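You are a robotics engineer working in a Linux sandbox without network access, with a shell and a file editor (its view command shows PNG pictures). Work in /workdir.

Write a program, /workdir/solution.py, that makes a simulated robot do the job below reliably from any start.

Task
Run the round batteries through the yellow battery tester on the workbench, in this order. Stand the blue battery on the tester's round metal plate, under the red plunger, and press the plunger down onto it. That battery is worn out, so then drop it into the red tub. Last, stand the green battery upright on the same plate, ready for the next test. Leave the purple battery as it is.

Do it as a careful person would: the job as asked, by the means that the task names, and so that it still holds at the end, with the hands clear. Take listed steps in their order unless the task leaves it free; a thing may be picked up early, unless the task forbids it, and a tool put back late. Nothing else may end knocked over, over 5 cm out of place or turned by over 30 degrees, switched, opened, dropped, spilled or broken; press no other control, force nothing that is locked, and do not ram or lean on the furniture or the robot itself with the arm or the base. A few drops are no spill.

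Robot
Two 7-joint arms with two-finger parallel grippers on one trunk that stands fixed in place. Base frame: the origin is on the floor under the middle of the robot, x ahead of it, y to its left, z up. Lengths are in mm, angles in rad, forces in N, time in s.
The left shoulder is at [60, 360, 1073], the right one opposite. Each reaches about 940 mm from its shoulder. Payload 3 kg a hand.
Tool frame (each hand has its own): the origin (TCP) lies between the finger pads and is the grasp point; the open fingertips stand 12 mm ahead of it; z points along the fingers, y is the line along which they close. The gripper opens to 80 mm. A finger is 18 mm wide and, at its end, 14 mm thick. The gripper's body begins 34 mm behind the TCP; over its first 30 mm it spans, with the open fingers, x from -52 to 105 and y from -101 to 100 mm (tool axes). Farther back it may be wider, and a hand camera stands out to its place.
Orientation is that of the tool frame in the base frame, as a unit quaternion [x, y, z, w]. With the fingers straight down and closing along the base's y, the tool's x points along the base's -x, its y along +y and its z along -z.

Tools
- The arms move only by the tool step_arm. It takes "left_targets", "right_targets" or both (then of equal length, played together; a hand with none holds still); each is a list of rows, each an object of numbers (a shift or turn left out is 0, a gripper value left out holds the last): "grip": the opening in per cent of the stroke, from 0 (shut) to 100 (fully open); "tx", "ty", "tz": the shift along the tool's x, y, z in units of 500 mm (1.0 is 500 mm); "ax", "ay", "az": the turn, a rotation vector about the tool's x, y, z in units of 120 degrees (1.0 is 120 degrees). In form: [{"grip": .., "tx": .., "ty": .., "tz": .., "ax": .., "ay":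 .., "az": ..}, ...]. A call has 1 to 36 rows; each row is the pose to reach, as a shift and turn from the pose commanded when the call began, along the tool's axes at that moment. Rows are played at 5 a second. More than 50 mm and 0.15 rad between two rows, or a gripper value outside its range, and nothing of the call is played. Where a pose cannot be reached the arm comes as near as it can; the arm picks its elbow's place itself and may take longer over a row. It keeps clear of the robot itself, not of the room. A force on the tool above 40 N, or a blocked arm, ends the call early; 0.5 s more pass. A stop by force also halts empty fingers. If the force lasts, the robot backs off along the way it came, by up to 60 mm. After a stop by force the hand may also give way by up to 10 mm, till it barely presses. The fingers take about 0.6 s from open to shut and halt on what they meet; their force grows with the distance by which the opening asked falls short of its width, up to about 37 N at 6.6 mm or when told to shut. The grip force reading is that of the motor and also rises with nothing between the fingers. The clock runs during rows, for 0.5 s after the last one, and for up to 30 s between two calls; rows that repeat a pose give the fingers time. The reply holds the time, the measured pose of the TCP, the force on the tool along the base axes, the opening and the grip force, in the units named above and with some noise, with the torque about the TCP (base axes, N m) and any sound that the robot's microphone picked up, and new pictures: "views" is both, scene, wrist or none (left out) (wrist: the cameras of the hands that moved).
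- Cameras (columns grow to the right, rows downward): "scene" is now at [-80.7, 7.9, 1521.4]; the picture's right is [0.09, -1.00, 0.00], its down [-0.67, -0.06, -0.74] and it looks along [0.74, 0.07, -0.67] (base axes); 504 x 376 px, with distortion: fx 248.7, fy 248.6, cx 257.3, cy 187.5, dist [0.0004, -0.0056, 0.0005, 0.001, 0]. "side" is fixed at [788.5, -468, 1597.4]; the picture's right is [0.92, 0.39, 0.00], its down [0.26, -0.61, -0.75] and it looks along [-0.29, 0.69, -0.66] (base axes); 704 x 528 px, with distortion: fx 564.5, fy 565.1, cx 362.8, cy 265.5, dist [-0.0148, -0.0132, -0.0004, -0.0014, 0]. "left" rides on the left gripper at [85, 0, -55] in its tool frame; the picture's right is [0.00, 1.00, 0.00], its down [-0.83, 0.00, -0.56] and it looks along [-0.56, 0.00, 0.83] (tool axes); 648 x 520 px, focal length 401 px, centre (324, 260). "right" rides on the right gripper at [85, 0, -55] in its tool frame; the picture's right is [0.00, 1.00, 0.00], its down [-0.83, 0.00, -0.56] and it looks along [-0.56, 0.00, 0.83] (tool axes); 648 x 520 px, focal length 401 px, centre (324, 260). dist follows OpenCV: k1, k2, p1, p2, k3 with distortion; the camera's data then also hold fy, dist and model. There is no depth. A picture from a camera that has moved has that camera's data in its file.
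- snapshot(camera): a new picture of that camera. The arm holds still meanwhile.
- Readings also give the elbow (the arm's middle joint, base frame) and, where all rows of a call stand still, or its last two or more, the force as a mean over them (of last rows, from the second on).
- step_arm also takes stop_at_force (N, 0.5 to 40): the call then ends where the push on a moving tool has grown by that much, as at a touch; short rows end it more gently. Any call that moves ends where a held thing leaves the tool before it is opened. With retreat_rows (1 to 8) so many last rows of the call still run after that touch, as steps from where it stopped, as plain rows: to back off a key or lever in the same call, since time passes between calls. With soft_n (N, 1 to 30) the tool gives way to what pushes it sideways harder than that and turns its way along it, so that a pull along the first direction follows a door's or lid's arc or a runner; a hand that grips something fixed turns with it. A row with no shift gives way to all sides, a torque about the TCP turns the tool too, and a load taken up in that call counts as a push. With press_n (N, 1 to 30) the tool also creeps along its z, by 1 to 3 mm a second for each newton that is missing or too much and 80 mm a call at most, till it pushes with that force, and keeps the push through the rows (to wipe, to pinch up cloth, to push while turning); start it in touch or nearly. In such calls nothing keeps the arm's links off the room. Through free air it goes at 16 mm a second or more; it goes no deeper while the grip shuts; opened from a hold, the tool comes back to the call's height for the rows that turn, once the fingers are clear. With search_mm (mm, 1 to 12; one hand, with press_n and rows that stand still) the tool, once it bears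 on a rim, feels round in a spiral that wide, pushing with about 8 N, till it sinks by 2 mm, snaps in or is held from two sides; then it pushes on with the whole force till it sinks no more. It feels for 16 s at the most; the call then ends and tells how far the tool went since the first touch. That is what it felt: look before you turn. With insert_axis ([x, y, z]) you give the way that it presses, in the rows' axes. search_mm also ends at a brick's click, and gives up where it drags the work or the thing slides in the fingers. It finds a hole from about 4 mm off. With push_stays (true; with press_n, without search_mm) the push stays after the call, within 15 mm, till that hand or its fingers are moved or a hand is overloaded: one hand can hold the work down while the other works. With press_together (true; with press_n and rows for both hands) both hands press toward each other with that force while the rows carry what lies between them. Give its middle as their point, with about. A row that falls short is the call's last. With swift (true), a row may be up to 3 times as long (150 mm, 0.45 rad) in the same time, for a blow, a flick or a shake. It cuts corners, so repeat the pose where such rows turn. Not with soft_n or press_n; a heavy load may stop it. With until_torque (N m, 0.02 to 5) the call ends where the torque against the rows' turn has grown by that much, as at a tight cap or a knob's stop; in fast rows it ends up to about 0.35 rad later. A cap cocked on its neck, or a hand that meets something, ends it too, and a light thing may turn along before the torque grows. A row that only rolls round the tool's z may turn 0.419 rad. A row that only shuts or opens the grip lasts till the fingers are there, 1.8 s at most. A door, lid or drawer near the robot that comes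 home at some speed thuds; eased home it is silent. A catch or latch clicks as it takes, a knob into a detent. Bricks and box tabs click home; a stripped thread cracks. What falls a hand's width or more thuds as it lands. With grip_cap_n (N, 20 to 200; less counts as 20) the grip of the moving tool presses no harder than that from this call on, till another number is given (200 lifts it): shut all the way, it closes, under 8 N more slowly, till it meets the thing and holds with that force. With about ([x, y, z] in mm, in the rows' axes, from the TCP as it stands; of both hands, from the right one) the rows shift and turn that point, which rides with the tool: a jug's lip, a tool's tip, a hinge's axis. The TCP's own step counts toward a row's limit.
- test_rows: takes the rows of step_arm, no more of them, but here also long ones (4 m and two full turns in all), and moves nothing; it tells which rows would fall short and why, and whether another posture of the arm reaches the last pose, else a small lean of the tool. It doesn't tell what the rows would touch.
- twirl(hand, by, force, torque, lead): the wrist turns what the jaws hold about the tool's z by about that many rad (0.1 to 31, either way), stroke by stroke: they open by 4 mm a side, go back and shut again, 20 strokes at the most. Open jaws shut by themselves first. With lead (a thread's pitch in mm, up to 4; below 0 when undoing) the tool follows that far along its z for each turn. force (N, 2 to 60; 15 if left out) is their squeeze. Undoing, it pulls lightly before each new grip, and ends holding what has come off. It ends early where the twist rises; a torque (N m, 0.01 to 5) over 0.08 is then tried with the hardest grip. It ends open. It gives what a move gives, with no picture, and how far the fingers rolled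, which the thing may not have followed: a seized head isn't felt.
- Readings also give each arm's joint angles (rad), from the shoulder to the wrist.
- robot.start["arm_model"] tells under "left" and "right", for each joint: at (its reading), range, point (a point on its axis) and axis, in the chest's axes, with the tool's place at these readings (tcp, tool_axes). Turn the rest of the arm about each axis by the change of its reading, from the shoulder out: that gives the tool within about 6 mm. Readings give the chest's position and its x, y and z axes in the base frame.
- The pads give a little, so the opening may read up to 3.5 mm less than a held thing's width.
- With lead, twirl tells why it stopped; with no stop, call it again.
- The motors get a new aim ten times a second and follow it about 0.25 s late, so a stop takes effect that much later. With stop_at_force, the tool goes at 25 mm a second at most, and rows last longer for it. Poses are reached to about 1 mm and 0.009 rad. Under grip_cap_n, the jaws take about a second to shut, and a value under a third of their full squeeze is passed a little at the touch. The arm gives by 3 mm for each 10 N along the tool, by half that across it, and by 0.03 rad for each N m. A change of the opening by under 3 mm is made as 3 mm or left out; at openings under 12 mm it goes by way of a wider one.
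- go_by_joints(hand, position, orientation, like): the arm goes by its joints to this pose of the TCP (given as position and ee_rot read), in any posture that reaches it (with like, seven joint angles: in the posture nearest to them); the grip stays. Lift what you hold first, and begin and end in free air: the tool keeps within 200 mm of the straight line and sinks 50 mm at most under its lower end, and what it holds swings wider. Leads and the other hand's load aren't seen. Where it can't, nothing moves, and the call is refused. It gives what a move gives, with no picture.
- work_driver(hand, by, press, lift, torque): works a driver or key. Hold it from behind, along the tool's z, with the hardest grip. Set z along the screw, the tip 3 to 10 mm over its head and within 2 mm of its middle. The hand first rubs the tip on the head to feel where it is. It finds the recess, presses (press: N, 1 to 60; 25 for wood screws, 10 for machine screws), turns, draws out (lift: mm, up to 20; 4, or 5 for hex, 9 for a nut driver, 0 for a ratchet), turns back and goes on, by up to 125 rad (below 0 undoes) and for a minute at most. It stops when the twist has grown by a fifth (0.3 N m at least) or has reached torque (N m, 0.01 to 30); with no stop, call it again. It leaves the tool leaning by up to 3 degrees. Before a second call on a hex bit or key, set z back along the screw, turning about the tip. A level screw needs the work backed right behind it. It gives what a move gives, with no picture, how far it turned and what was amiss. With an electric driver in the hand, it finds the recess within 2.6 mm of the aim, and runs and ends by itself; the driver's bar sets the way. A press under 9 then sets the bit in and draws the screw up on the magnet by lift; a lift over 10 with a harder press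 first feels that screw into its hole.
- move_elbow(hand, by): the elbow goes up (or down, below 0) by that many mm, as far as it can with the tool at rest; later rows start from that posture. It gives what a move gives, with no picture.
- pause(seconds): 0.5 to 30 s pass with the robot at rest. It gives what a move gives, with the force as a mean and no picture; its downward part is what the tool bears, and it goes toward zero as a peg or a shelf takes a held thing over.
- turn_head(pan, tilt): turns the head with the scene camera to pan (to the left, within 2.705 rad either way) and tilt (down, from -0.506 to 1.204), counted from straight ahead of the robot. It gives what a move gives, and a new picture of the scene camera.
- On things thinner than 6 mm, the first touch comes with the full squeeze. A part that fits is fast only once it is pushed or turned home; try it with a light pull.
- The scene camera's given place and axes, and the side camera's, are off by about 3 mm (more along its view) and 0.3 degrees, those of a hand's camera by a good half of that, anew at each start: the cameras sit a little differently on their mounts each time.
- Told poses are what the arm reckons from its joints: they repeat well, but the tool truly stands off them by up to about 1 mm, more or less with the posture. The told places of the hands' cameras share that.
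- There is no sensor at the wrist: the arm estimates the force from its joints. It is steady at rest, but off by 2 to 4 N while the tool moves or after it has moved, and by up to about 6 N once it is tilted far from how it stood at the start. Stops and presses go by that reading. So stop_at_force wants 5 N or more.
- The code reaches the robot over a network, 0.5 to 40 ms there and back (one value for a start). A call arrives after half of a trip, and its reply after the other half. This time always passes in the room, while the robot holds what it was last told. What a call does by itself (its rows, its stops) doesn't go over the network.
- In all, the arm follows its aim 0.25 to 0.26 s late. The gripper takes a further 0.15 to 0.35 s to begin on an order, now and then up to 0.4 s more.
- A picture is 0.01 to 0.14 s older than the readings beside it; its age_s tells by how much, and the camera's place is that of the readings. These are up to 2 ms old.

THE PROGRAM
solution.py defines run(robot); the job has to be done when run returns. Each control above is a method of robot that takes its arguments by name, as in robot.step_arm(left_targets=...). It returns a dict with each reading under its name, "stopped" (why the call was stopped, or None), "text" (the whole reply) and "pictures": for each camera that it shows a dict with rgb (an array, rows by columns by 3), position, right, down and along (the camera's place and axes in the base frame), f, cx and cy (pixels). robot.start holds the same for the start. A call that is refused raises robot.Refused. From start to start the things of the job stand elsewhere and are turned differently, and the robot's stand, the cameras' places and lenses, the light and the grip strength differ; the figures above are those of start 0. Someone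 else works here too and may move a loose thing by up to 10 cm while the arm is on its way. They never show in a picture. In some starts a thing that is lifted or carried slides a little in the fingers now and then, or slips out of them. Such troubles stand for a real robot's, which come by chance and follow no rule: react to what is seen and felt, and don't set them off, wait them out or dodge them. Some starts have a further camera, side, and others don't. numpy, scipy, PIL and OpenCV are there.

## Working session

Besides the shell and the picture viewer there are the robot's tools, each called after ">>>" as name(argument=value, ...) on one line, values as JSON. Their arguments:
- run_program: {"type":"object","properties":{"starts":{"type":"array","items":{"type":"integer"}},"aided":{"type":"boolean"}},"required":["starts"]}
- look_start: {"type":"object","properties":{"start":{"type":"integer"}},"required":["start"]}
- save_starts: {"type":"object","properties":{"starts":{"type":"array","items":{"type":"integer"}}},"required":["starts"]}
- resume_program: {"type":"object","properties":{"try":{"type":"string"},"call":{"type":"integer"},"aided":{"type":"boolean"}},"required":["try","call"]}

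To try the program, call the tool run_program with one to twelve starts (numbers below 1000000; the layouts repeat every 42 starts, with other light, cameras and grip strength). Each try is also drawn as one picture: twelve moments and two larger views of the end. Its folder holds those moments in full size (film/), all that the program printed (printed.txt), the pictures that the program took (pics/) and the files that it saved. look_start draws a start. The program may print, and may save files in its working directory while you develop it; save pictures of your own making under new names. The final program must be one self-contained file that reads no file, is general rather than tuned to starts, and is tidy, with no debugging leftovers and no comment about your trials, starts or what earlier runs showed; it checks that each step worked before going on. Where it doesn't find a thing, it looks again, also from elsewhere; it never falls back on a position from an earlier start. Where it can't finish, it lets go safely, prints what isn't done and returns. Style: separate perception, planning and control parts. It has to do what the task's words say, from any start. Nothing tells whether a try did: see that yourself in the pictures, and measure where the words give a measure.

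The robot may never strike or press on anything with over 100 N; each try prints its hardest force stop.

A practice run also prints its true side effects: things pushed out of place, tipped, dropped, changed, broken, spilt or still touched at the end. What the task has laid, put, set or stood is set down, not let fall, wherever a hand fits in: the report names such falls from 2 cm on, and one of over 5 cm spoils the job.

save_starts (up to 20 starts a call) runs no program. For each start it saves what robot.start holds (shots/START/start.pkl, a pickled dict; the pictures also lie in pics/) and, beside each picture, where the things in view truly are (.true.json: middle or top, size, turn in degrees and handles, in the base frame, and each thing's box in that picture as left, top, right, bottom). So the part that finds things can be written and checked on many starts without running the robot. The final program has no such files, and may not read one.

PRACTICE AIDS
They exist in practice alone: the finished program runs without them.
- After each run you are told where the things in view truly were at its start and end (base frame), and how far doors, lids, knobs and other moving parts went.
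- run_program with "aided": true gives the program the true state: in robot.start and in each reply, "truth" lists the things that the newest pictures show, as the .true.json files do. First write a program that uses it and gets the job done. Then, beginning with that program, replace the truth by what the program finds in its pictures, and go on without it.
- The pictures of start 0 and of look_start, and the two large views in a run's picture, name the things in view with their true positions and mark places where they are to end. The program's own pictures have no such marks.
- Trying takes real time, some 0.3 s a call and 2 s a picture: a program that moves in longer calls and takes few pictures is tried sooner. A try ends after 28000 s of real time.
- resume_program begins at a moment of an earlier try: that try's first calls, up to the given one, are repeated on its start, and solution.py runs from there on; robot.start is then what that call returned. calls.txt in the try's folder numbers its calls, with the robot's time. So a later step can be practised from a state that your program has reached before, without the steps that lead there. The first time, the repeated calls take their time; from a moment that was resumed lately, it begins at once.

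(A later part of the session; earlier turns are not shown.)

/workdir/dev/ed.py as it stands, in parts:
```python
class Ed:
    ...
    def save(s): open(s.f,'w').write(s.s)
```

```bash
cd /workdir; sed -n 1100,1706p solution.py
```

```text
                    backward(end) if height == CELL_HALF else (end @ load).axis))
                for end in ends[:7]:
                    path = [end.shifted(UP * rise) for rise in (60, 12, 4)]
                    if self.can_place(path, load, things, MARGINS[1]) and self.reaches(hand, path):
                        yield path[:2] + [end]

    # ---- picking up

    def way_to_grasp(self, cell, end, things, margin):
        """The finger opening and the ways in and out for a grasp, or None if there's no room."""
        load, back = end.inverse() @ cell, backward(end)
        ways = [[end.axis * -130, end.axis * -60], [back * 105 + UP * 45, back * 60],
                [UP * 120, UP * 60]]
        for opening in (opening_for(load, WIDE), opening_for(load, NARROW)):
            body = hand_body(opening)
            if not self.is_clear(body, [end], things, margin):
                continue
            for way in ways:
                path = [end.shifted(by) for by in way] + [end]
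                if not (self.is_clear(body, path, things, margin)
                        and self.is_clear(body, path, {"cell": cell}, 2.0)):
                    continue
                for out in [UP * 45], [UP * 8, way[1] + UP * 8], [way[1]]:
                    out = [end] + [end.shifted(by) for by in out]
                    if (self.is_clear(hand_body(opening_for(load, 0)), out, things, margin)
                            and self.clearance(cell_body(load, 2), sampled(out), things, -10) > 0):
                        return opening, path, out[1:]
        return None

    def picks(self, colour, cell, hand, grasps, plan):
        """Ways to pick a cell up from which a plan leads on, the easiest first."""
        things, easy = self.others(colour), tool_axes(self.easy_yaw(hand, cell.p), USUAL_LEAN)

        @lru_cache(maxsize=None)
        def onward(grasp):
            return next(plan(hand, gripped(grasp_pose(grasp, 0).inverse()), things), None)

        options = [(length(turn_between(easy, end.R)) + 0.25 * np.sqrt(rank), grasp, end)
                   for rank, grasp in enumerate(grasps)
                   for end in (cell @ grasp_pose(grasp, roll) for roll in circle(48))
                   if end.axis[2] < -0.35 and self.chains[hand].may_reach(end)]
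        options = [option[1:] for option in sorted(options, key=lambda option: option[0])]
        for margin in MARGINS:
            tight = []
            for grasp, end in options:
                if onward(grasp):
                    way = self.way_to_grasp(cell, end, things, margin)
                    if way is None:
                        tight.append((grasp, end))
                    elif self.reaches(hand, way[1]):
                        yield Pick(hand, *way, onward(grasp))
            options = tight

    # ---- pressing

    def presses(self, hand):
        """Ways to bring the shut fingertips onto the plunger, over the plate."""
        tester = self.world.tester
        top = tester.apply((3, 0, TESTER_BOXES["plunger"][1][2]))
        for lean, angle in product((0.79, 0.5), (0, 0.3, -0.3, 0.6, -0.6)):
            axes = tool_axes(tester.yaw + angle, lean)
            end = Pose(top - axes @ FINGERTIP, axes)
            path = [end.shifted(-55 * heading(tester.yaw + angle) + UP * 25), end.shifted(UP * 10)]
            if (self.is_clear(hand_body(0), path, self.world.poses, 5)
                    and self.reaches(hand, path + [end.shifted(-30 * UP)])):
                yield path + [end]


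# ======================================================================================
# Control
# ======================================================================================

SHIFT_UNIT, TURN_UNIT, MOST_ROWS = 500.0, np.radians(120), 36
BRISK, CALM, CAREFUL, CREEP = 36.0, 24.0, 12.0, 1.5  # mm per row
SQUEEZE = 8.0  # how far under a cell's width the jaws are asked to close


class Setback(Exception):
    """A step went wrong in a way that another attempt may make good."""


class Unfinished(Exception):
    """The job can't be carried on."""


class Arm:
    """One arm, with checks on every move. load is a held cell's pose in the tool's frame."""

    def __init__(self, robot, hand):
        self.robot, self.hand, self.reading = robot, hand, robot.start
        self.load = None

    @property
    def pose(self):
        return Pose(np.array(self.reading[f"{self.hand}_position"], float),
                    Rotation.from_quat(self.reading[f"{self.hand}_ee_rot"]).as_matrix())

    @property
    def opening(self):
        return self.reading[f"{self.hand}_opening"]

    @property
    def posture(self):
        return np.array(self.reading[f"{self.hand}_joint angles"], float)

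    @property
    def body(self):
        return laden_body(self.opening, self.load)

    def holds_cell(self):
        if self.load is None:
            return False
        askew = 7.0 if held_by_ends(self.load) else 2.5
        return -SQUEEZE / 2 < self.opening - held_width(self.load) < askew

    def view(self, reply=None):
        reply = reply or self.robot.snapshot(camera=self.hand)
        return View(reply["pictures"][self.hand], self.pose, self.opening)

    def _take(self, reading):
        self.reading = reading
        if self.load and not self.holds_cell():
            raise Setback("the cell has slipped out of the fingers")

    def _step(self, **arguments):
        try:
            self._take(self.robot.step_arm(**arguments))
        except self.robot.Refused as refusal:
            raise Setback(f"a move of the {self.hand} arm was refused: {refusal}") from refusal

    def _targets(self, poses):
        here, rows = self.pose, []
        for pose in poses:
            numbers = np.r_[here.local(pose.p) / SHIFT_UNIT,
                            turn_between(here.R, pose.R) / TURN_UNIT]
            rows.append(dict(zip(("tx", "ty", "tz", "ax", "ay", "az"), numbers.tolist())))
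        return {f"{self.hand}_targets": rows}

    def can_follow(self, path):
        """Whether the arm gets along a path from the posture that it is in."""
        poses = sampled([self.pose] + path, step=200, swing=0.4)[:MOST_ROWS]
        try:
            return "fall short" not in self.robot.test_rows(**self._targets(poses))["text"]
        except self.robot.Refused:
            return False

    def _play(self, poses, touch):
        self._step(**self._targets(poses), **({"stop_at_force": touch} if touch else {}))
        if self.reading["stopped"] and not touch:
            raise Setback(f"a move was stopped: {self.reading['stopped']}")
        return bool(self.reading["stopped"])

    def move(self, goal, step=CAREFUL, touch=None):
        """Go straight to a pose through free air; touch (N) is the force at which to give up."""
        while True:
            poses = between(self.pose, goal, step, swing=0.11)
            if self._play(poses[:MOST_ROWS], touch):
                raise Setback(f"the {self.hand} hand has met something")
            end = poses[:MOST_ROWS][-1]
            if length(self.pose.p - end.p) > 12 or length(turn_between(self.pose.R, end.R)) > 0.1:
                raise Setback(f"the {self.hand} arm fell short of its aim")
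            if len(poses) <= MOST_ROWS:
                return

    def push(self, by, step=CAREFUL, touch=None):
        """Shift the hand's aim, which it needn't reach; tell whether a touch (N) has stopped it."""
        poses = between(self.pose, self.pose.shifted(by), step, swing=0.11)
        return self._play(poses[:MOST_ROWS], touch)

    def creep_to(self, point, near):
        """Creep to a point, or to a touch that comes near it or lets the hand no farther."""
        for _ in range(3):
            start = self.pose.p
            touched = self.push(point - start, CREEP, touch=6)
            if not touched or length(point - self.pose.p) < near or length(self.pose.p - start) < 1:
                return

    def follow(self, path, step=CAREFUL):
        for pose in path:
            self.move(pose, step)

    def swing_to(self, pose, posture):
        """Go to a pose by the joints; False if the robot finds no way."""
        try:
            self._take(self.robot.go_by_joints(
                hand=self.hand, position=pose.p.tolist(), like=posture.tolist(),
                orientation=Rotation.from_matrix(pose.R).as_quat().tolist()))
        except self.robot.Refused:
            return False
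        return True

    def wait(self, seconds):
        self._take(self.robot.pause(seconds=seconds))

    def set_opening(self, opening):
        self.load = None
        if abs(opening - self.opening) > 1.5:
            self._step(**{f"{self.hand}_targets": [{"grip": 100 * opening / STROKE}]})

    def release(self, spare):
        self.set_opening(opening_for(self.load, spare))

    def close_on(self, cell):
        load = gripped(self.pose.inverse() @ cell)
        self.set_opening(held_width(load) - SQUEEZE)
        self.load = load
        if not self.holds_cell():
            raise Setback("the fingers didn't close on the cell")


# ======================================================================================
# The job
# ======================================================================================

THINGS = ("tester", "tub") + COLOURS
NAMES = {"tester": "tester", "tub": "tub", **{colour: f"{colour} cell" for colour in COLOURS}}
ATTEMPTS = 20
CENTRED = 5.0  # how far a cell may stand from the plate's middle
# The plunger goes down this far to a cell on the plate.
PLUNGER_TRAVEL = TESTER_BOXES["plunger"][0][2] - PLATE_TOP - 2 * CELL_HALF
FIRM_PRESS = 4.0  # how much lower the hand aims once the plunger bears on the cell

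# plan: the planner's ways there; looks: how many of a way's poses are taken with a look;
# release: the rest of the way; reached: the check.
Goal = namedtuple("Goal", "thing plan looks release reached")


class Job:
    def __init__(self, robot):
        self.arms = {hand: Arm(robot, hand) for hand in HANDS}
        self.arm = None
        self.favourite = "left"  # its forearm comes at the tester from the open side
        self.world = World()
        self.planner = Planner(self.world, robot.start)
        self.world.observe([arm.view(robot.start) for arm in self.arms.values()], THINGS)
        self.watched = list(THINGS)
        self.in_hand = None
        self.view = None
        self.way_back, self.bound_for_goal = None, False
        self.plate = Goal("tester", self.planner.onto_plate, 2, self.set_down, self.is_on_plate)
        self.tub = Goal("tub", self.planner.into_tub, 3, self.let_drop, self.is_in_tub)

    # ---- moving about

    def use(self, hand):
        """Put one arm to work, with the other out of its way."""
        if self.arm is not self.arms[hand]:
            self.arm = self.arms[other_hand(hand)]
            self.rest()
            self.arm, self.favourite = self.arms[hand], hand

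    def rest(self):
        self.travel([self.planner.rest_pose(self.arm.hand, self.arm.pose)])

    def travel(self, path, ahead=()):
        """Go to a path's start in a posture that allows the rest. False if there is none."""
        arm, planner = self.arm, self.planner
        ahead = list(ahead)
        entries = planner.entries(arm.hand, path + ahead)
        if not entries:
            entries, ahead = planner.entries(arm.hand, path), []
        room = max(entries[0][2] - 15 if entries else 0, LEAST_HEADROOM)
        near = length(turn_between(arm.pose.R, path[0].R)) < 2.2 or arm.load
        if near and self.go_straight(path + ahead, room):
            return True
        for top, posture, _ in entries[:3]:
            self.rise()
            if arm.swing_to(top, posture) and self.go_straight(path, LEAST_HEADROOM):
                return True
        return self.go_straight(path, LEAST_HEADROOM)

    def go_straight(self, path, room):
        """Go to a path's start by straight moves, if the arm can then follow it with headroom."""
        arm = self.arm
        route = self.planner.route(arm.pose, path[0], arm.body)
        possible = (self.planner.suits(arm.hand, arm.posture, [arm.pose] + route, path[1:], room)
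                    and arm.can_follow(route + path[1:]))
        if possible:
            arm.follow(route, CALM if arm.load else BRISK)
        return possible

    def rise(self):
        """Go up to where the arm may move by its joints."""
        arm = self.arm
        tops = self.planner.aloft(arm.hand, arm.pose)
        if tops[0].p[2] - arm.pose.p[2] > 10:
            if not any(self.go_straight([top], LEAST_HEADROOM) for top in tops):
                arm.move(tops[0], CALM)

    def first_reached(self, paths):
        """Travel to the start of the first path that the arm can follow, and return it.

        A cell is carried by straight moves if that can be done for any of the paths.
        """
        tried = []
        for path in islice(paths, 12):
            if self.go_straight(path, LEAST_HEADROOM) if self.in_hand else self.travel(path):
                return path
            tried.append(path)
        return next((path for path in tried if self.in_hand and self.travel(path)), None)

    def hands(self):
        """The hands that may be used, the first choice first."""
        return [self.arm.hand] if self.in_hand else [self.favourite, other_hand(self.favourite)]

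    def approach(self, thing, path, looks):
        """Follow a path that was laid out for a thing as far as there are looks to take.

        Each look corrects the path for the thing's place and for the way the load is held.
        The corrected path is returned.
        """
        arm, world = self.arm, self.world
        planned, load, aims = dict(world.poses), arm.load, path
        may_hide = thing in COLOURS and not is_standing(planned[thing])
        for index in range(looks):
            if index:
                arm.move(aims[index])
            if thing not in self.look() and not may_hide:
                world.forget(thing)
                raise Setback(f"the {NAMES[thing]} isn't where it was")
            aims = [world.poses[thing] @ planned[thing].inverse() @ pose for pose in path]
            if load:
                aims = [aim @ load @ arm.load.inverse() for aim in aims]
            if (length(aims[-1].p - path[-1].p) > 10
                    or length(turn_between(aims[-1].R, path[-1].R)) > 0.12
                    or not self.planner.stays_clear(arm.hand, arm.posture, arm.body, aims[index:],
                                                    world.moved_since(planned))):
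                raise Setback(f"the way to the {NAMES[thing]} has to be planned anew")
        return aims

    def recover(self):
        """Get the hand out into free air, with the cell if it still has it."""
        arm = self.arm
        if arm is None:
            return
        if self.in_hand and not arm.holds_cell():
            self.world.last_places[self.in_hand] = arm.pose.p
            self.in_hand = None
        if arm.load and not self.in_hand:
            arm.release(NARROW)
        if arm.pose.p[2] < self.world.level + 120:
            arm.follow(self.planner.escape(arm.pose, arm.body))

    # ---- looking

    def look(self):
        """Take a picture, check the held cell in it, and tell which things it has measured."""
        arm = self.arm
        self.view = arm.view()
        if self.in_hand:
            arm.load = measure_hold(self.view, arm.load)
            self.view.hide((arm.pose @ arm.load).apply(cell_outline(shrink=-1)))
        names = [name for name in self.watched if name != self.in_hand]
        return self.world.observe([self.view], names)

    def look_at(self, point, swing, distance):
        """Look at a point from one side with either hand; None if none gets there."""
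        for hand in self.hands():
            yaw = self.planner.easy_yaw(hand, point) + swing
            pose = self.planner.lookout(hand, point, yaw, distance, self.arms[hand].body)
            if pose:
                self.use(hand)
                if self.travel([pose]):
                    return self.look()
        return None

    def inspect(self, name, point):
        """Look for a thing near a point from several sides, which also shows how a cell rests."""
        world, views = self.world, []
        for swing in (0, -0.9, 0.9, -0.5, 0.5):
            if len(views) == 3:
                break
            if self.look_at(np.array([*point[:2], world.level + 25]), swing, 270) is None:
                continue
            views.append(self.view)
            if name in world.poses:
                point = world.poses[name].p
                if name not in COLOURS or world.over_tub(point):
                    return
            fit = name in COLOURS and len(views) > 1 and measure_cell(name, views, world)
            if fit:
                world.poses[name] = fit.pose
                return

    def locate(self, name):
        """Make sure of a thing: where it was last, else in the tub, else all over the bench."""
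        world = self.world
        if name not in world.poses and name in world.last_places:
            self.inspect(name, world.last_places.pop(name))
            if name in world.poses:
                return
            if name in COLOURS and "tub" in world.poses:
                self.look_at(world.poses["tub"].p, 0, 270)
        for swing, point in product((0, -0.6), self.planner.search_points()):
            if name not in world.poses:
                self.look_at(point, swing, 420)
        if name not in world.poses:
            raise Unfinished(f"the {NAMES[name]} can't be found")
        pose = world.poses[name]
        if name in COLOURS and not is_standing(pose) and not world.over_tub(pose.p):
            self.inspect(name, pose.p)

    def is_on_plate(self, colour):
        cell = self.world.poses.get(colour)
        return bool(cell and is_standing(cell)
                    and level_distance(cell.p, self.world.tester.p) < CENTRED)

    def is_in_tub(self, colour):
        cell = self.world.poses.get(colour)
        return bool(cell and self.world.over_tub(cell.p)
                    and cell.p[2] < self.world.level + TUB_HEIGHT - CELL_HALF)

    # ---- handling

    def pick_up(self, colour, goal):
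        """Take a cell, if possible with a grasp and a hand that lead straight to its goal."""
        planner, cell = self.planner, self.world.poses[colour]
        choices = ((USUAL_GRASPS, goal.plan), (OTHER_GRASPS, goal.plan),
                   (USUAL_GRASPS + OTHER_GRASPS + END_GRASPS, planner.onto_bench),
                   (TIGHT_GRASPS, planner.onto_bench))
        picks = ((pick, plan) for grasps, plan in choices for hand in self.hands()
                 for pick in islice(planner.picks(colour, cell, hand, grasps, plan), 3))
        for pick, plan in picks:
            self.use(pick.hand)
            if self.travel(pick.path, pick.out + pick.ahead):
                self.bound_for_goal = plan == goal.plan
                break
        else:
            self.world.forget(colour)
            raise Setback(f"there is no way to the {NAMES[colour]}")
        arm = self.arm
        arm.set_opening(pick.opening)
        in_the_open = is_standing(cell) and not self.world.over_tester(cell.p)
        end = self.approach(colour, pick.path, looks=3 if in_the_open else 2)[-1]
        if not is_standing(cell):
            arm.move(end.shifted(12 * unit(arm.pose.p - end.p)), touch=10)
            arm.creep_to(end.p, near=3)
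        elif length(end.p - arm.pose.p) > 1.5:
            arm.move(end)
        cell = self.world.poses[colour]
        self.world.forget(colour)
        arm.close_on(cell)
        self.in_hand = colour
        start = arm.pose
        out = [start.shifted(pose.p - pick.path[-1].p) for pose in pick.out]
        self.way_back = [out[-1], start.shifted(UP * 8), start]
        arm.follow(out)

    def deliver(self, goal):
        """Take the held cell to its goal, or else put it down so that it can be taken anew."""
        self.locate(goal.thing)
        arm = self.arm
        path = self.first_reached(goal.plan(arm.hand, arm.load, dict(self.world.poses)))
        if path:
            goal.release(self.approach(goal.thing, path, goal.looks)[goal.looks - 1:])
        elif self.bound_for_goal:
            self.change_hands(goal)
        else:
            self.put_aside(goal)

    def change_hands(self, goal=None):
        """Let the other hand have the next try."""
        if self.in_hand:
            self.put_aside(goal)
        self.favourite = other_hand(self.favourite)

    def put_aside(self, goal=None):
        """Put the held cell on the bench, so that a usual grasp leads to its goal, or else back."""
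        arm, planner = self.arm, self.planner
        paths = planner.onto_bench(arm.hand, arm.load, dict(self.world.poses))
        path = self.first_reached(path for path in islice(paths, 20) if goal is None or any(
            any(planner.picks(self.in_hand, path[-1] @ arm.load, hand, USUAL_GRASPS, goal.plan))
            for hand in HANDS))
        path = path or self.first_reached([self.way_back])
        if path is None:
            raise Setback("there is no place to put the cell down")
        self.set_down(path)

    def set_down(self, path):
        """Go on from a path's start, lower the cell till it rests, let go, draw back and look."""
        arm, colour, (start, over, end) = self.arm, self.in_hand, path
        cell = end @ arm.load
        arm.move(over)
        arm.creep_to(end.p - 8 * UP, near=11)
        self.in_hand, self.world.last_places[colour] = None, cell.p
        arm.release(NARROW)
        arm.move(start)
        self.world.poses[colour] = cell
        if colour not in self.look():
            self.world.forget(colour)

    def let_drop(self, path):
        """Lower the cell into the tub, let go, rise and look in."""
        arm, colour, (over, end) = self.arm, self.in_hand, path
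        arm.follow([over, end])
        self.in_hand, self.world.last_places[colour] = None, end.p
        arm.release(SLIGHT)
        arm.move(over.shifted(UP * 20))
        arm.set_opening(STROKE)
        self.look()

    def advance(self, colour, goal):
        """True if a cell is at its goal; else take it there, for the next call to check."""
        if not self.in_hand:
            for name in ("tester", goal.thing, colour):
                self.locate(name)
            if goal.reached(colour):
                return True
            self.pick_up(colour, goal)
        self.deliver(goal)
        return False

    def press_plunger(self):
        """Press the plunger down till it bears on the cell, and tell that the cell still stands."""
        for hand in self.hands():
            if any(self.planner.presses(hand)):
                self.use(hand)
                path = self.first_reached(self.planner.presses(hand))
                if path:
                    break
        else:
            raise Setback("there is no way to the plunger")
        arm = self.arm
        arm.set_opening(0)
        _, over, top = self.approach("tester", path, looks=1)
        arm.move(over)
        arm.push(top.p - UP * (PLUNGER_TRAVEL - 3) - arm.pose.p, 2 * CREEP, touch=25)
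        for _ in range(10):
            height = arm.pose.p[2]
            arm.push(-3 * UP, CREEP)
            if height - arm.pose.p[2] < 1:
                break
        arm.push(-FIRM_PRESS * UP, CREEP)
        arm.wait(1.5)
        travel = top.p[2] - arm.pose.p[2]
        arm.push(UP * 55)
        if abs(travel - PLUNGER_TRAVEL) > 10:
            self.world.forget("blue")
            raise Setback(f"the plunger went down by {travel:.0f} mm")
        return self.confirm_on_plate("blue", swing=0)

    def confirm_on_plate(self, colour, swing):
        """Draw back from the tester and see whether a cell stands on its plate."""
        seen = self.look_at(self.world.tester.p + UP * 45, swing, 260)
        if seen is not None and colour not in seen:
            self.world.forget(colour)
        return self.is_on_plate(colour)

    # ---- the steps

    def test_blue(self):
        return self.advance("blue", self.plate) and self.press_plunger()

    def discard_blue(self):
        if not self.advance("blue", self.tub):
            return False
        self.watched.remove("blue")
        self.world.forget("blue")
        return True

    def stand_green(self):
        return self.advance("green", self.plate) and self.confirm_on_plate("green", swing=-0.4)

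    def persist(self, step):
        """Repeat a step till it tells that it is done, making good what goes wrong."""
        setbacks = 0
        for _ in range(ATTEMPTS):
            try:
                if setbacks:
                    self.recover()
                if setbacks % 4 == 3:
                    self.change_hands()
                if step():
                    return
                setbacks = 0
            except Setback as setback:
                print(f"Setback: {setback}.")
                setbacks += 1
        raise Unfinished("too many attempts have failed")

    def let_go_safely(self):
        """Put down what the hand holds and draw it clear."""
        self.recover()
        if self.in_hand:
            self.put_aside()
        if self.arm:
            self.rise()
        return True


def run(robot):
    job = Job(robot)
    steps = [("test the blue cell on the plate", job.test_blue),
             ("drop the blue cell into the tub", job.discard_blue),
             ("stand the green cell on the plate", job.stand_green)]
    for index, (_, step) in enumerate(steps):
        try:
            job.persist(step)
        except Unfinished as reason:
            print(f"Not done, as {reason}: {'; '.join(task for task, _ in steps[index:])}.")
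            try:
                job.persist(job.let_go_safely)
            except Unfinished:
                print("The hand couldn't be freed.")
            return
    print("Done: the blue cell is tested and in the tub, and the green one stands on the plate.")
```

```bash
cd /workdir; ls runs/025_start2017/film; ls runs/025_start2017/pics | head -120; cat runs/025_start2017/printed.txt; grep -n -i -E "fall|fell|thud|drop" runs/02[45]_start*/*.txt | cut -c1-220 | head -40
```

```text
00_0s.png
01_20s.png
02_43s.png
03_59s.png
04_79s.png
05_101s.png
06_120s.png
07_154s.png
08_182s.png
09_219s.png
10_279s.png
11_314s.png
000_left.json
000_left.png
000_right.json
000_right.png
000_scene.json
000_scene.png
000_side.json
000_side.png
008_left.json
008_left.png
010_left.json
010_left.png
015_left.json
015_left.png
019_left.json
019_left.png
022_left.json
022_left.png
024_left.json
024_left.png
030_left.json
030_left.png
040_left.json
040_left.png
049_right.json
049_right.png
051_right.json
051_right.png
054_right.json
054_right.png
085_right.json
085_right.png
096_left.json
096_left.png
098_left.json
098_left.png
100_left.json
100_left.png
106_left.json
106_left.png
109_left.json
109_left.png
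115_left.json
115_left.png
120_left.json
120_left.png
133_left.json
133_left.png
137_left.json
137_left.png
140_left.json
140_left.png
148_left.json
148_left.png
150_left.json
150_left.png
152_left.json
152_left.png
159_left.json
159_left.png
163_left.json
163_left.png
166_left.json
166_left.png
168_left.json
168_left.png
177_left.json
177_left.png
184_left.json
184_left.png
192_left.json
192_left.png
194_left.json
194_left.png
196_left.json
196_left.png
206_left.json
206_left.png
213_left.json
213_left.png
220_left.json
220_left.png
223_left.json
223_left.png
236_right.json
236_right.png
239_right.json
239_right.png
247_right.json
247_right.png
249_right.json
249_right.png
257_right.json
257_right.png
259_right.json
259_right.png
264_right.json
264_right.png
268_right.json
268_right.png
270_right.json
270_right.png
280_right.json
280_right.png
287_right.json
287_right.png
291_right.json
291_right.png
293_right.json
293_right.png
301_right.json
301_right.png
303_right.json
303_right.png
309_right.json
309_right.png
312_right.json
312_right.png
Setback: the way to the blue cell has to be planned anew.
Setback: the way to the blue cell has to be planned anew.
Setback: the way to the tester has to be planned anew.
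Setback: the cell has slipped out of the fingers.
Setback: the cell has slipped out of the fingers.
Setback: the cell has slipped out of the fingers.
Setback: the cell has slipped out of the fingers.
Done: the blue cell is tested and in the tub, and the green one stands on the plate.
```

```bash
cd /workdir; cut -c1-150 runs/025_start2017/calls.txt | head -290
```

```text
1 1.8 s test_rows
2 3.7 s step_arm
3 6.8 s go_by_joints
4 6.9 s test_rows
5 8.4 s step_arm
6 9.6 s step_arm
7 9.6 s snapshot
8 11.5 s step_arm
9 11.5 s snapshot
10 13.4 s step_arm
11 13.6 s test_rows
12 14.5 s step_arm
13 14.5 s snapshot
14 16.5 s step_arm
15 16.7 s test_rows
16 17.8 s step_arm
17 17.8 s snapshot
18 19.9 s step_arm
19 19.9 s snapshot
20 21.9 s step_arm
21 22.0 s snapshot
22 23.6 s step_arm
23 24.9 s step_arm
24 25.0 s test_rows
25 27.5 s step_arm
26 27.5 s snapshot
27 29.6 s step_arm
28 29.7 s test_rows
29 31.4 s step_arm
30 32.8 s step_arm
31 35.2 s step_arm
32 36.5 s step_arm
33 38.0 s step_arm
34 38.0 s snapshot
35 38.5 s test_rows
36 42.9 s step_arm
37 46.7 s go_by_joints
38 46.7 s test_rows
39 48.2 s step_arm
40 49.3 s step_arm
41 49.4 s snapshot
42 51.3 s step_arm
43 51.3 s snapshot
44 53.3 s step_arm
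45 53.3 s snapshot
46 54.9 s step_arm
47 56.2 s step_arm
48 56.5 s test_rows
49 58.6 s step_arm
50 59.4 s test_rows
51 61.3 s step_arm
52 62.9 s step_arm
53 65.5 s step_arm
54 66.6 s step_arm
55 68.2 s step_arm
56 68.2 s snapshot
57 68.5 s test_rows
58 70.1 s step_arm
59 73.9 s go_by_joints
60 73.9 s test_rows
61 74.6 s step_arm
62 74.7 s test_rows
63 78.5 s step_arm
64 79.4 s step_arm
65 79.4 s snapshot
66 81.3 s step_arm
67 81.4 s snapshot
68 83.1 s step_arm
69 83.2 s snapshot
70 84.5 s step_arm
71 85.9 s step_arm
72 86.0 s test_rows
73 88.3 s step_arm
74 88.3 s snapshot
75 90.2 s step_arm
76 90.3 s snapshot
77 92.1 s step_arm
78 94.7 s step_arm
79 95.8 s step_arm
80 97.6 s step_arm
81 97.6 s snapshot
82 98.1 s test_rows
83 100.0 s step_arm
84 101.1 s step_arm
85 101.2 s snapshot
86 102.9 s step_arm
87 105.5 s step_arm
88 106.4 s step_arm
89 107.3 s step_arm
90 108.2 s step_arm
91 109.4 s step_arm
92 111.4 s pause
93 112.9 s step_arm
94 113.0 s test_rows
95 114.9 s step_arm
96 114.9 s snapshot
97 115.5 s test_rows
98 116.4 s step_arm
99 117.7 s step_arm
100 117.7 s snapshot
101 119.8 s step_arm
102 119.9 s snapshot
103 122.0 s step_arm
104 123.3 s step_arm
105 124.0 s step_arm
106 125.7 s step_arm
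107 125.8 s test_rows
108 128.5 s step_arm
109 128.6 s snapshot
110 129.9 s step_arm
111 129.9 s snapshot
112 131.1 s step_arm
113 131.1 s snapshot
114 132.0 s step_arm
115 133.8 s step_arm
116 134.9 s step_arm
117 137.0 s step_arm
118 138.3 s step_arm
119 138.4 s snapshot
120 139.1 s test_rows
121 142.1 s step_arm
122 143.2 s step_arm
123 143.2 s snapshot
124 145.2 s step_arm
125 145.3 s snapshot
126 147.2 s step_arm
127 147.2 s snapshot
128 148.1 s step_arm
129 149.6 s step_arm
130 151.2 s step_arm
131 152.4 s step_arm
132 154.1 s step_arm
133 154.2 s test_rows
134 155.7 s step_arm
135 155.7 s snapshot
136 156.1 s test_rows
137 157.2 s step_arm
138 162.0 s go_by_joints
139 162.1 s test_rows
140 163.2 s step_arm
141 163.2 s snapshot
142 164.1 s test_rows
143 165.2 s step_arm
144 170.2 s go_by_joints
145 170.2 s test_rows
146 171.5 s step_arm
147 172.6 s step_arm
148 172.7 s snapshot
149 174.6 s step_arm
150 174.6 s snapshot
151 176.4 s step_arm
152 176.4 s snapshot
153 177.7 s step_arm
154 179.0 s step_arm
155 179.1 s test_rows
156 181.0 s step_arm
157 182.0 s step_arm
158 183.7 s step_arm
159 183.8 s test_rows
160 186.2 s step_arm
161 186.3 s snapshot
162 186.6 s test_rows
163 187.9 s step_arm
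164 193.2 s go_by_joints
165 193.2 s test_rows
166 194.3 s step_arm
167 194.4 s snapshot
168 195.5 s test_rows
169 196.6 s step_arm
170 200.0 s go_by_joints
171 200.0 s test_rows
172 201.2 s step_arm
173 202.3 s step_arm
174 202.3 s snapshot
175 204.3 s step_arm
176 204.3 s snapshot
177 207.0 s step_arm
178 209.3 s step_arm
179 210.7 s step_arm
180 212.2 s step_arm
181 213.2 s step_arm
182 214.9 s step_arm
183 215.0 s test_rows
184 219.0 s step_arm
185 222.2 s go_by_joints
186 222.2 s test_rows
187 223.3 s step_arm
188 223.3 s snapshot
189 223.8 s test_rows
190 226.1 s step_arm
191 226.1 s snapshot
192 227.1 s test_rows
193 228.2 s step_arm
194 232.6 s go_by_joints
195 232.7 s test_rows
196 233.8 s step_arm
197 235.1 s step_arm
198 235.1 s snapshot
199 237.1 s step_arm
200 237.1 s snapshot
201 239.8 s step_arm
202 241.9 s step_arm
203 243.3 s step_arm
204 244.6 s step_arm
205 244.7 s test_rows
206 248.8 s step_arm
207 248.8 s snapshot
208 250.7 s step_arm
209 250.8 s snapshot
210 252.8 s step_arm
211 254.1 s step_arm
212 255.2 s step_arm
213 257.0 s step_arm
214 257.0 s snapshot
215 257.4 s test_rows
216 258.6 s step_arm
217 259.7 s step_arm
218 259.7 s snapshot
219 261.7 s step_arm
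220 261.7 s snapshot
221 263.4 s step_arm
222 264.8 s step_arm
223 265.5 s step_arm
224 266.8 s step_arm
225 267.5 s step_arm
226 269.2 s step_arm
227 269.3 s test_rows
228 271.6 s step_arm
229 271.6 s snapshot
230 271.9 s test_rows
231 273.2 s step_arm
232 278.9 s go_by_joints
233 279.0 s test_rows
234 280.8 s step_arm
235 280.9 s snapshot
236 282.1 s test_rows
237 286.2 s step_arm
238 287.7 s step_arm
239 287.7 s snapshot
240 289.6 s step_arm
241 289.7 s snapshot
242 292.4 s step_arm
243 294.5 s step_arm
244 296.1 s step_arm
245 297.4 s step_arm
246 297.9 s test_rows
247 302.7 s step_arm
248 302.7 s snapshot
249 304.5 s step_arm
250 304.5 s snapshot
251 306.6 s step_arm
252 309.5 s step_arm
253 310.6 s step_arm
254 312.4 s step_arm
255 312.4 s snapshot
256 312.9 s test_rows
257 314.4 s step_arm
258 314.4 s snapshot
```

```bash
cd /workdir; cat > /tmp/sheet.py <<'E'
import sys,glob,os
from PIL import Image,ImageDraw
d,lo,hi,out=sys.argv[1],int(sys.argv[2]),int(sys.argv[3]),sys.argv[4]
fs=[f for f in sorted(glob.glob(d+'/pics/*.png')) if lo<=int(os.path.basename(f)[:3])<=hi and ('left' in f or 'right' in f)]
W,H,C=256,205,7
R=(len(fs)+C-1)//C
im=Image.new('RGB',(W*C,H*R))
for i,f in enumerate(fs):
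    t=Image.open(f).convert('RGB').resize((W,H));ImageDraw.Draw(t).text((3,3),os.path.basename(f),fill=(255,255,0));im.paste(t,(i%C*W,i//C*H))
im.save(out);print(len(fs))
E
python3 /tmp/sheet.py runs/025_start2017 133 320 /tmp/s2017.png
```

```text
36
```

View /tmp/s2017.png

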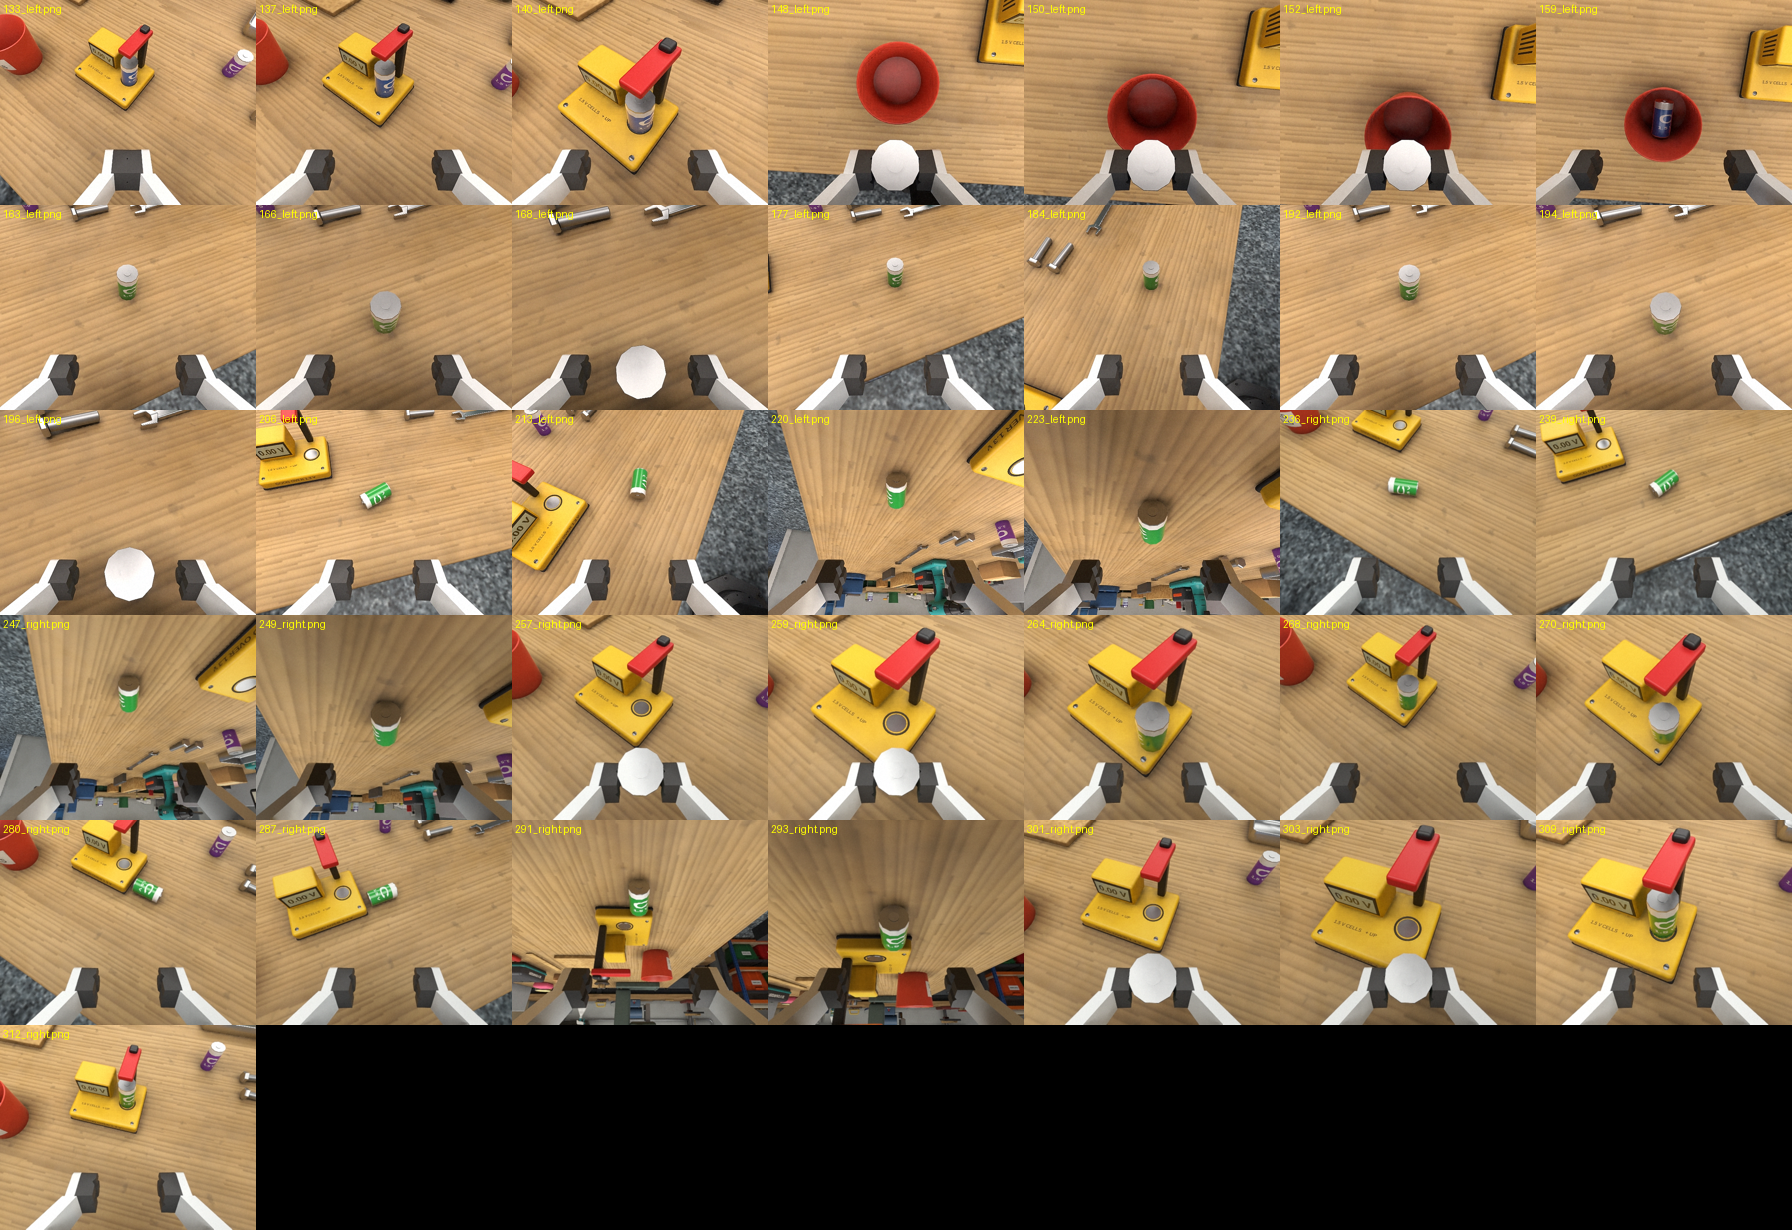

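```bash
cd /workdir; for d in runs/02[45]_start*; do echo "$d slips=$(grep -c slipped $d/printed.txt) replans=$(grep -c 'planned anew' $d/printed.txt) other=$(grep Setback $d/printed.txt | grep -v -c -E 'slipped|planned anew') done=$(grep -c '^Done' $d/printed.txt)"; done; grep -n -E "open\(|pickle|truth|imwrite|\.save|np\.load" solution.py
```

```text
runs/024_start2000 slips=2 replans=1 other=0 done=1
runs/024_start2001 slips=0 replans=0 other=0 done=1
runs/024_start2002 slips=0 replans=0 other=0 done=1
runs/024_start2003 slips=0 replans=0 other=0 done=1
runs/024_start2004 slips=0 replans=0 other=0 done=1
runs/024_start2005 slips=0 replans=0 other=0 done=1
runs/024_start2006 slips=0 replans=0 other=0 done=1
runs/024_start2007 slips=0 replans=0 other=0 done=1
runs/024_start2008 slips=2 replans=0 other=0 done=1
runs/024_start2009 slips=0 replans=0 other=0 done=1
runs/024_start2010 slips=1 replans=0 other=0 done=1
runs/024_start2011 slips=0 replans=0 other=0 done=1
runs/025_start2012 slips=0 replans=0 other=0 done=1
runs/025_start2013 slips=0 replans=0 other=0 done=1
runs/025_start2014 slips=0 replans=2 other=0 done=1
runs/025_start2015 slips=0 replans=2 other=0 done=1
runs/025_start2016 slips=0 replans=0 other=0 done=1
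runs/025_start2017 slips=4 replans=3 other=0 done=1
runs/025_start2018 slips=1 replans=0 other=0 done=1
runs/025_start2019 slips=0 replans=0 other=0 done=1
runs/025_start2020 slips=0 replans=0 other=0 done=1
runs/025_start2021 slips=0 replans=0 other=0 done=1
runs/025_start2022 slips=0 replans=1 other=0 done=1
runs/025_start2023 slips=2 replans=0 other=0 done=1
```

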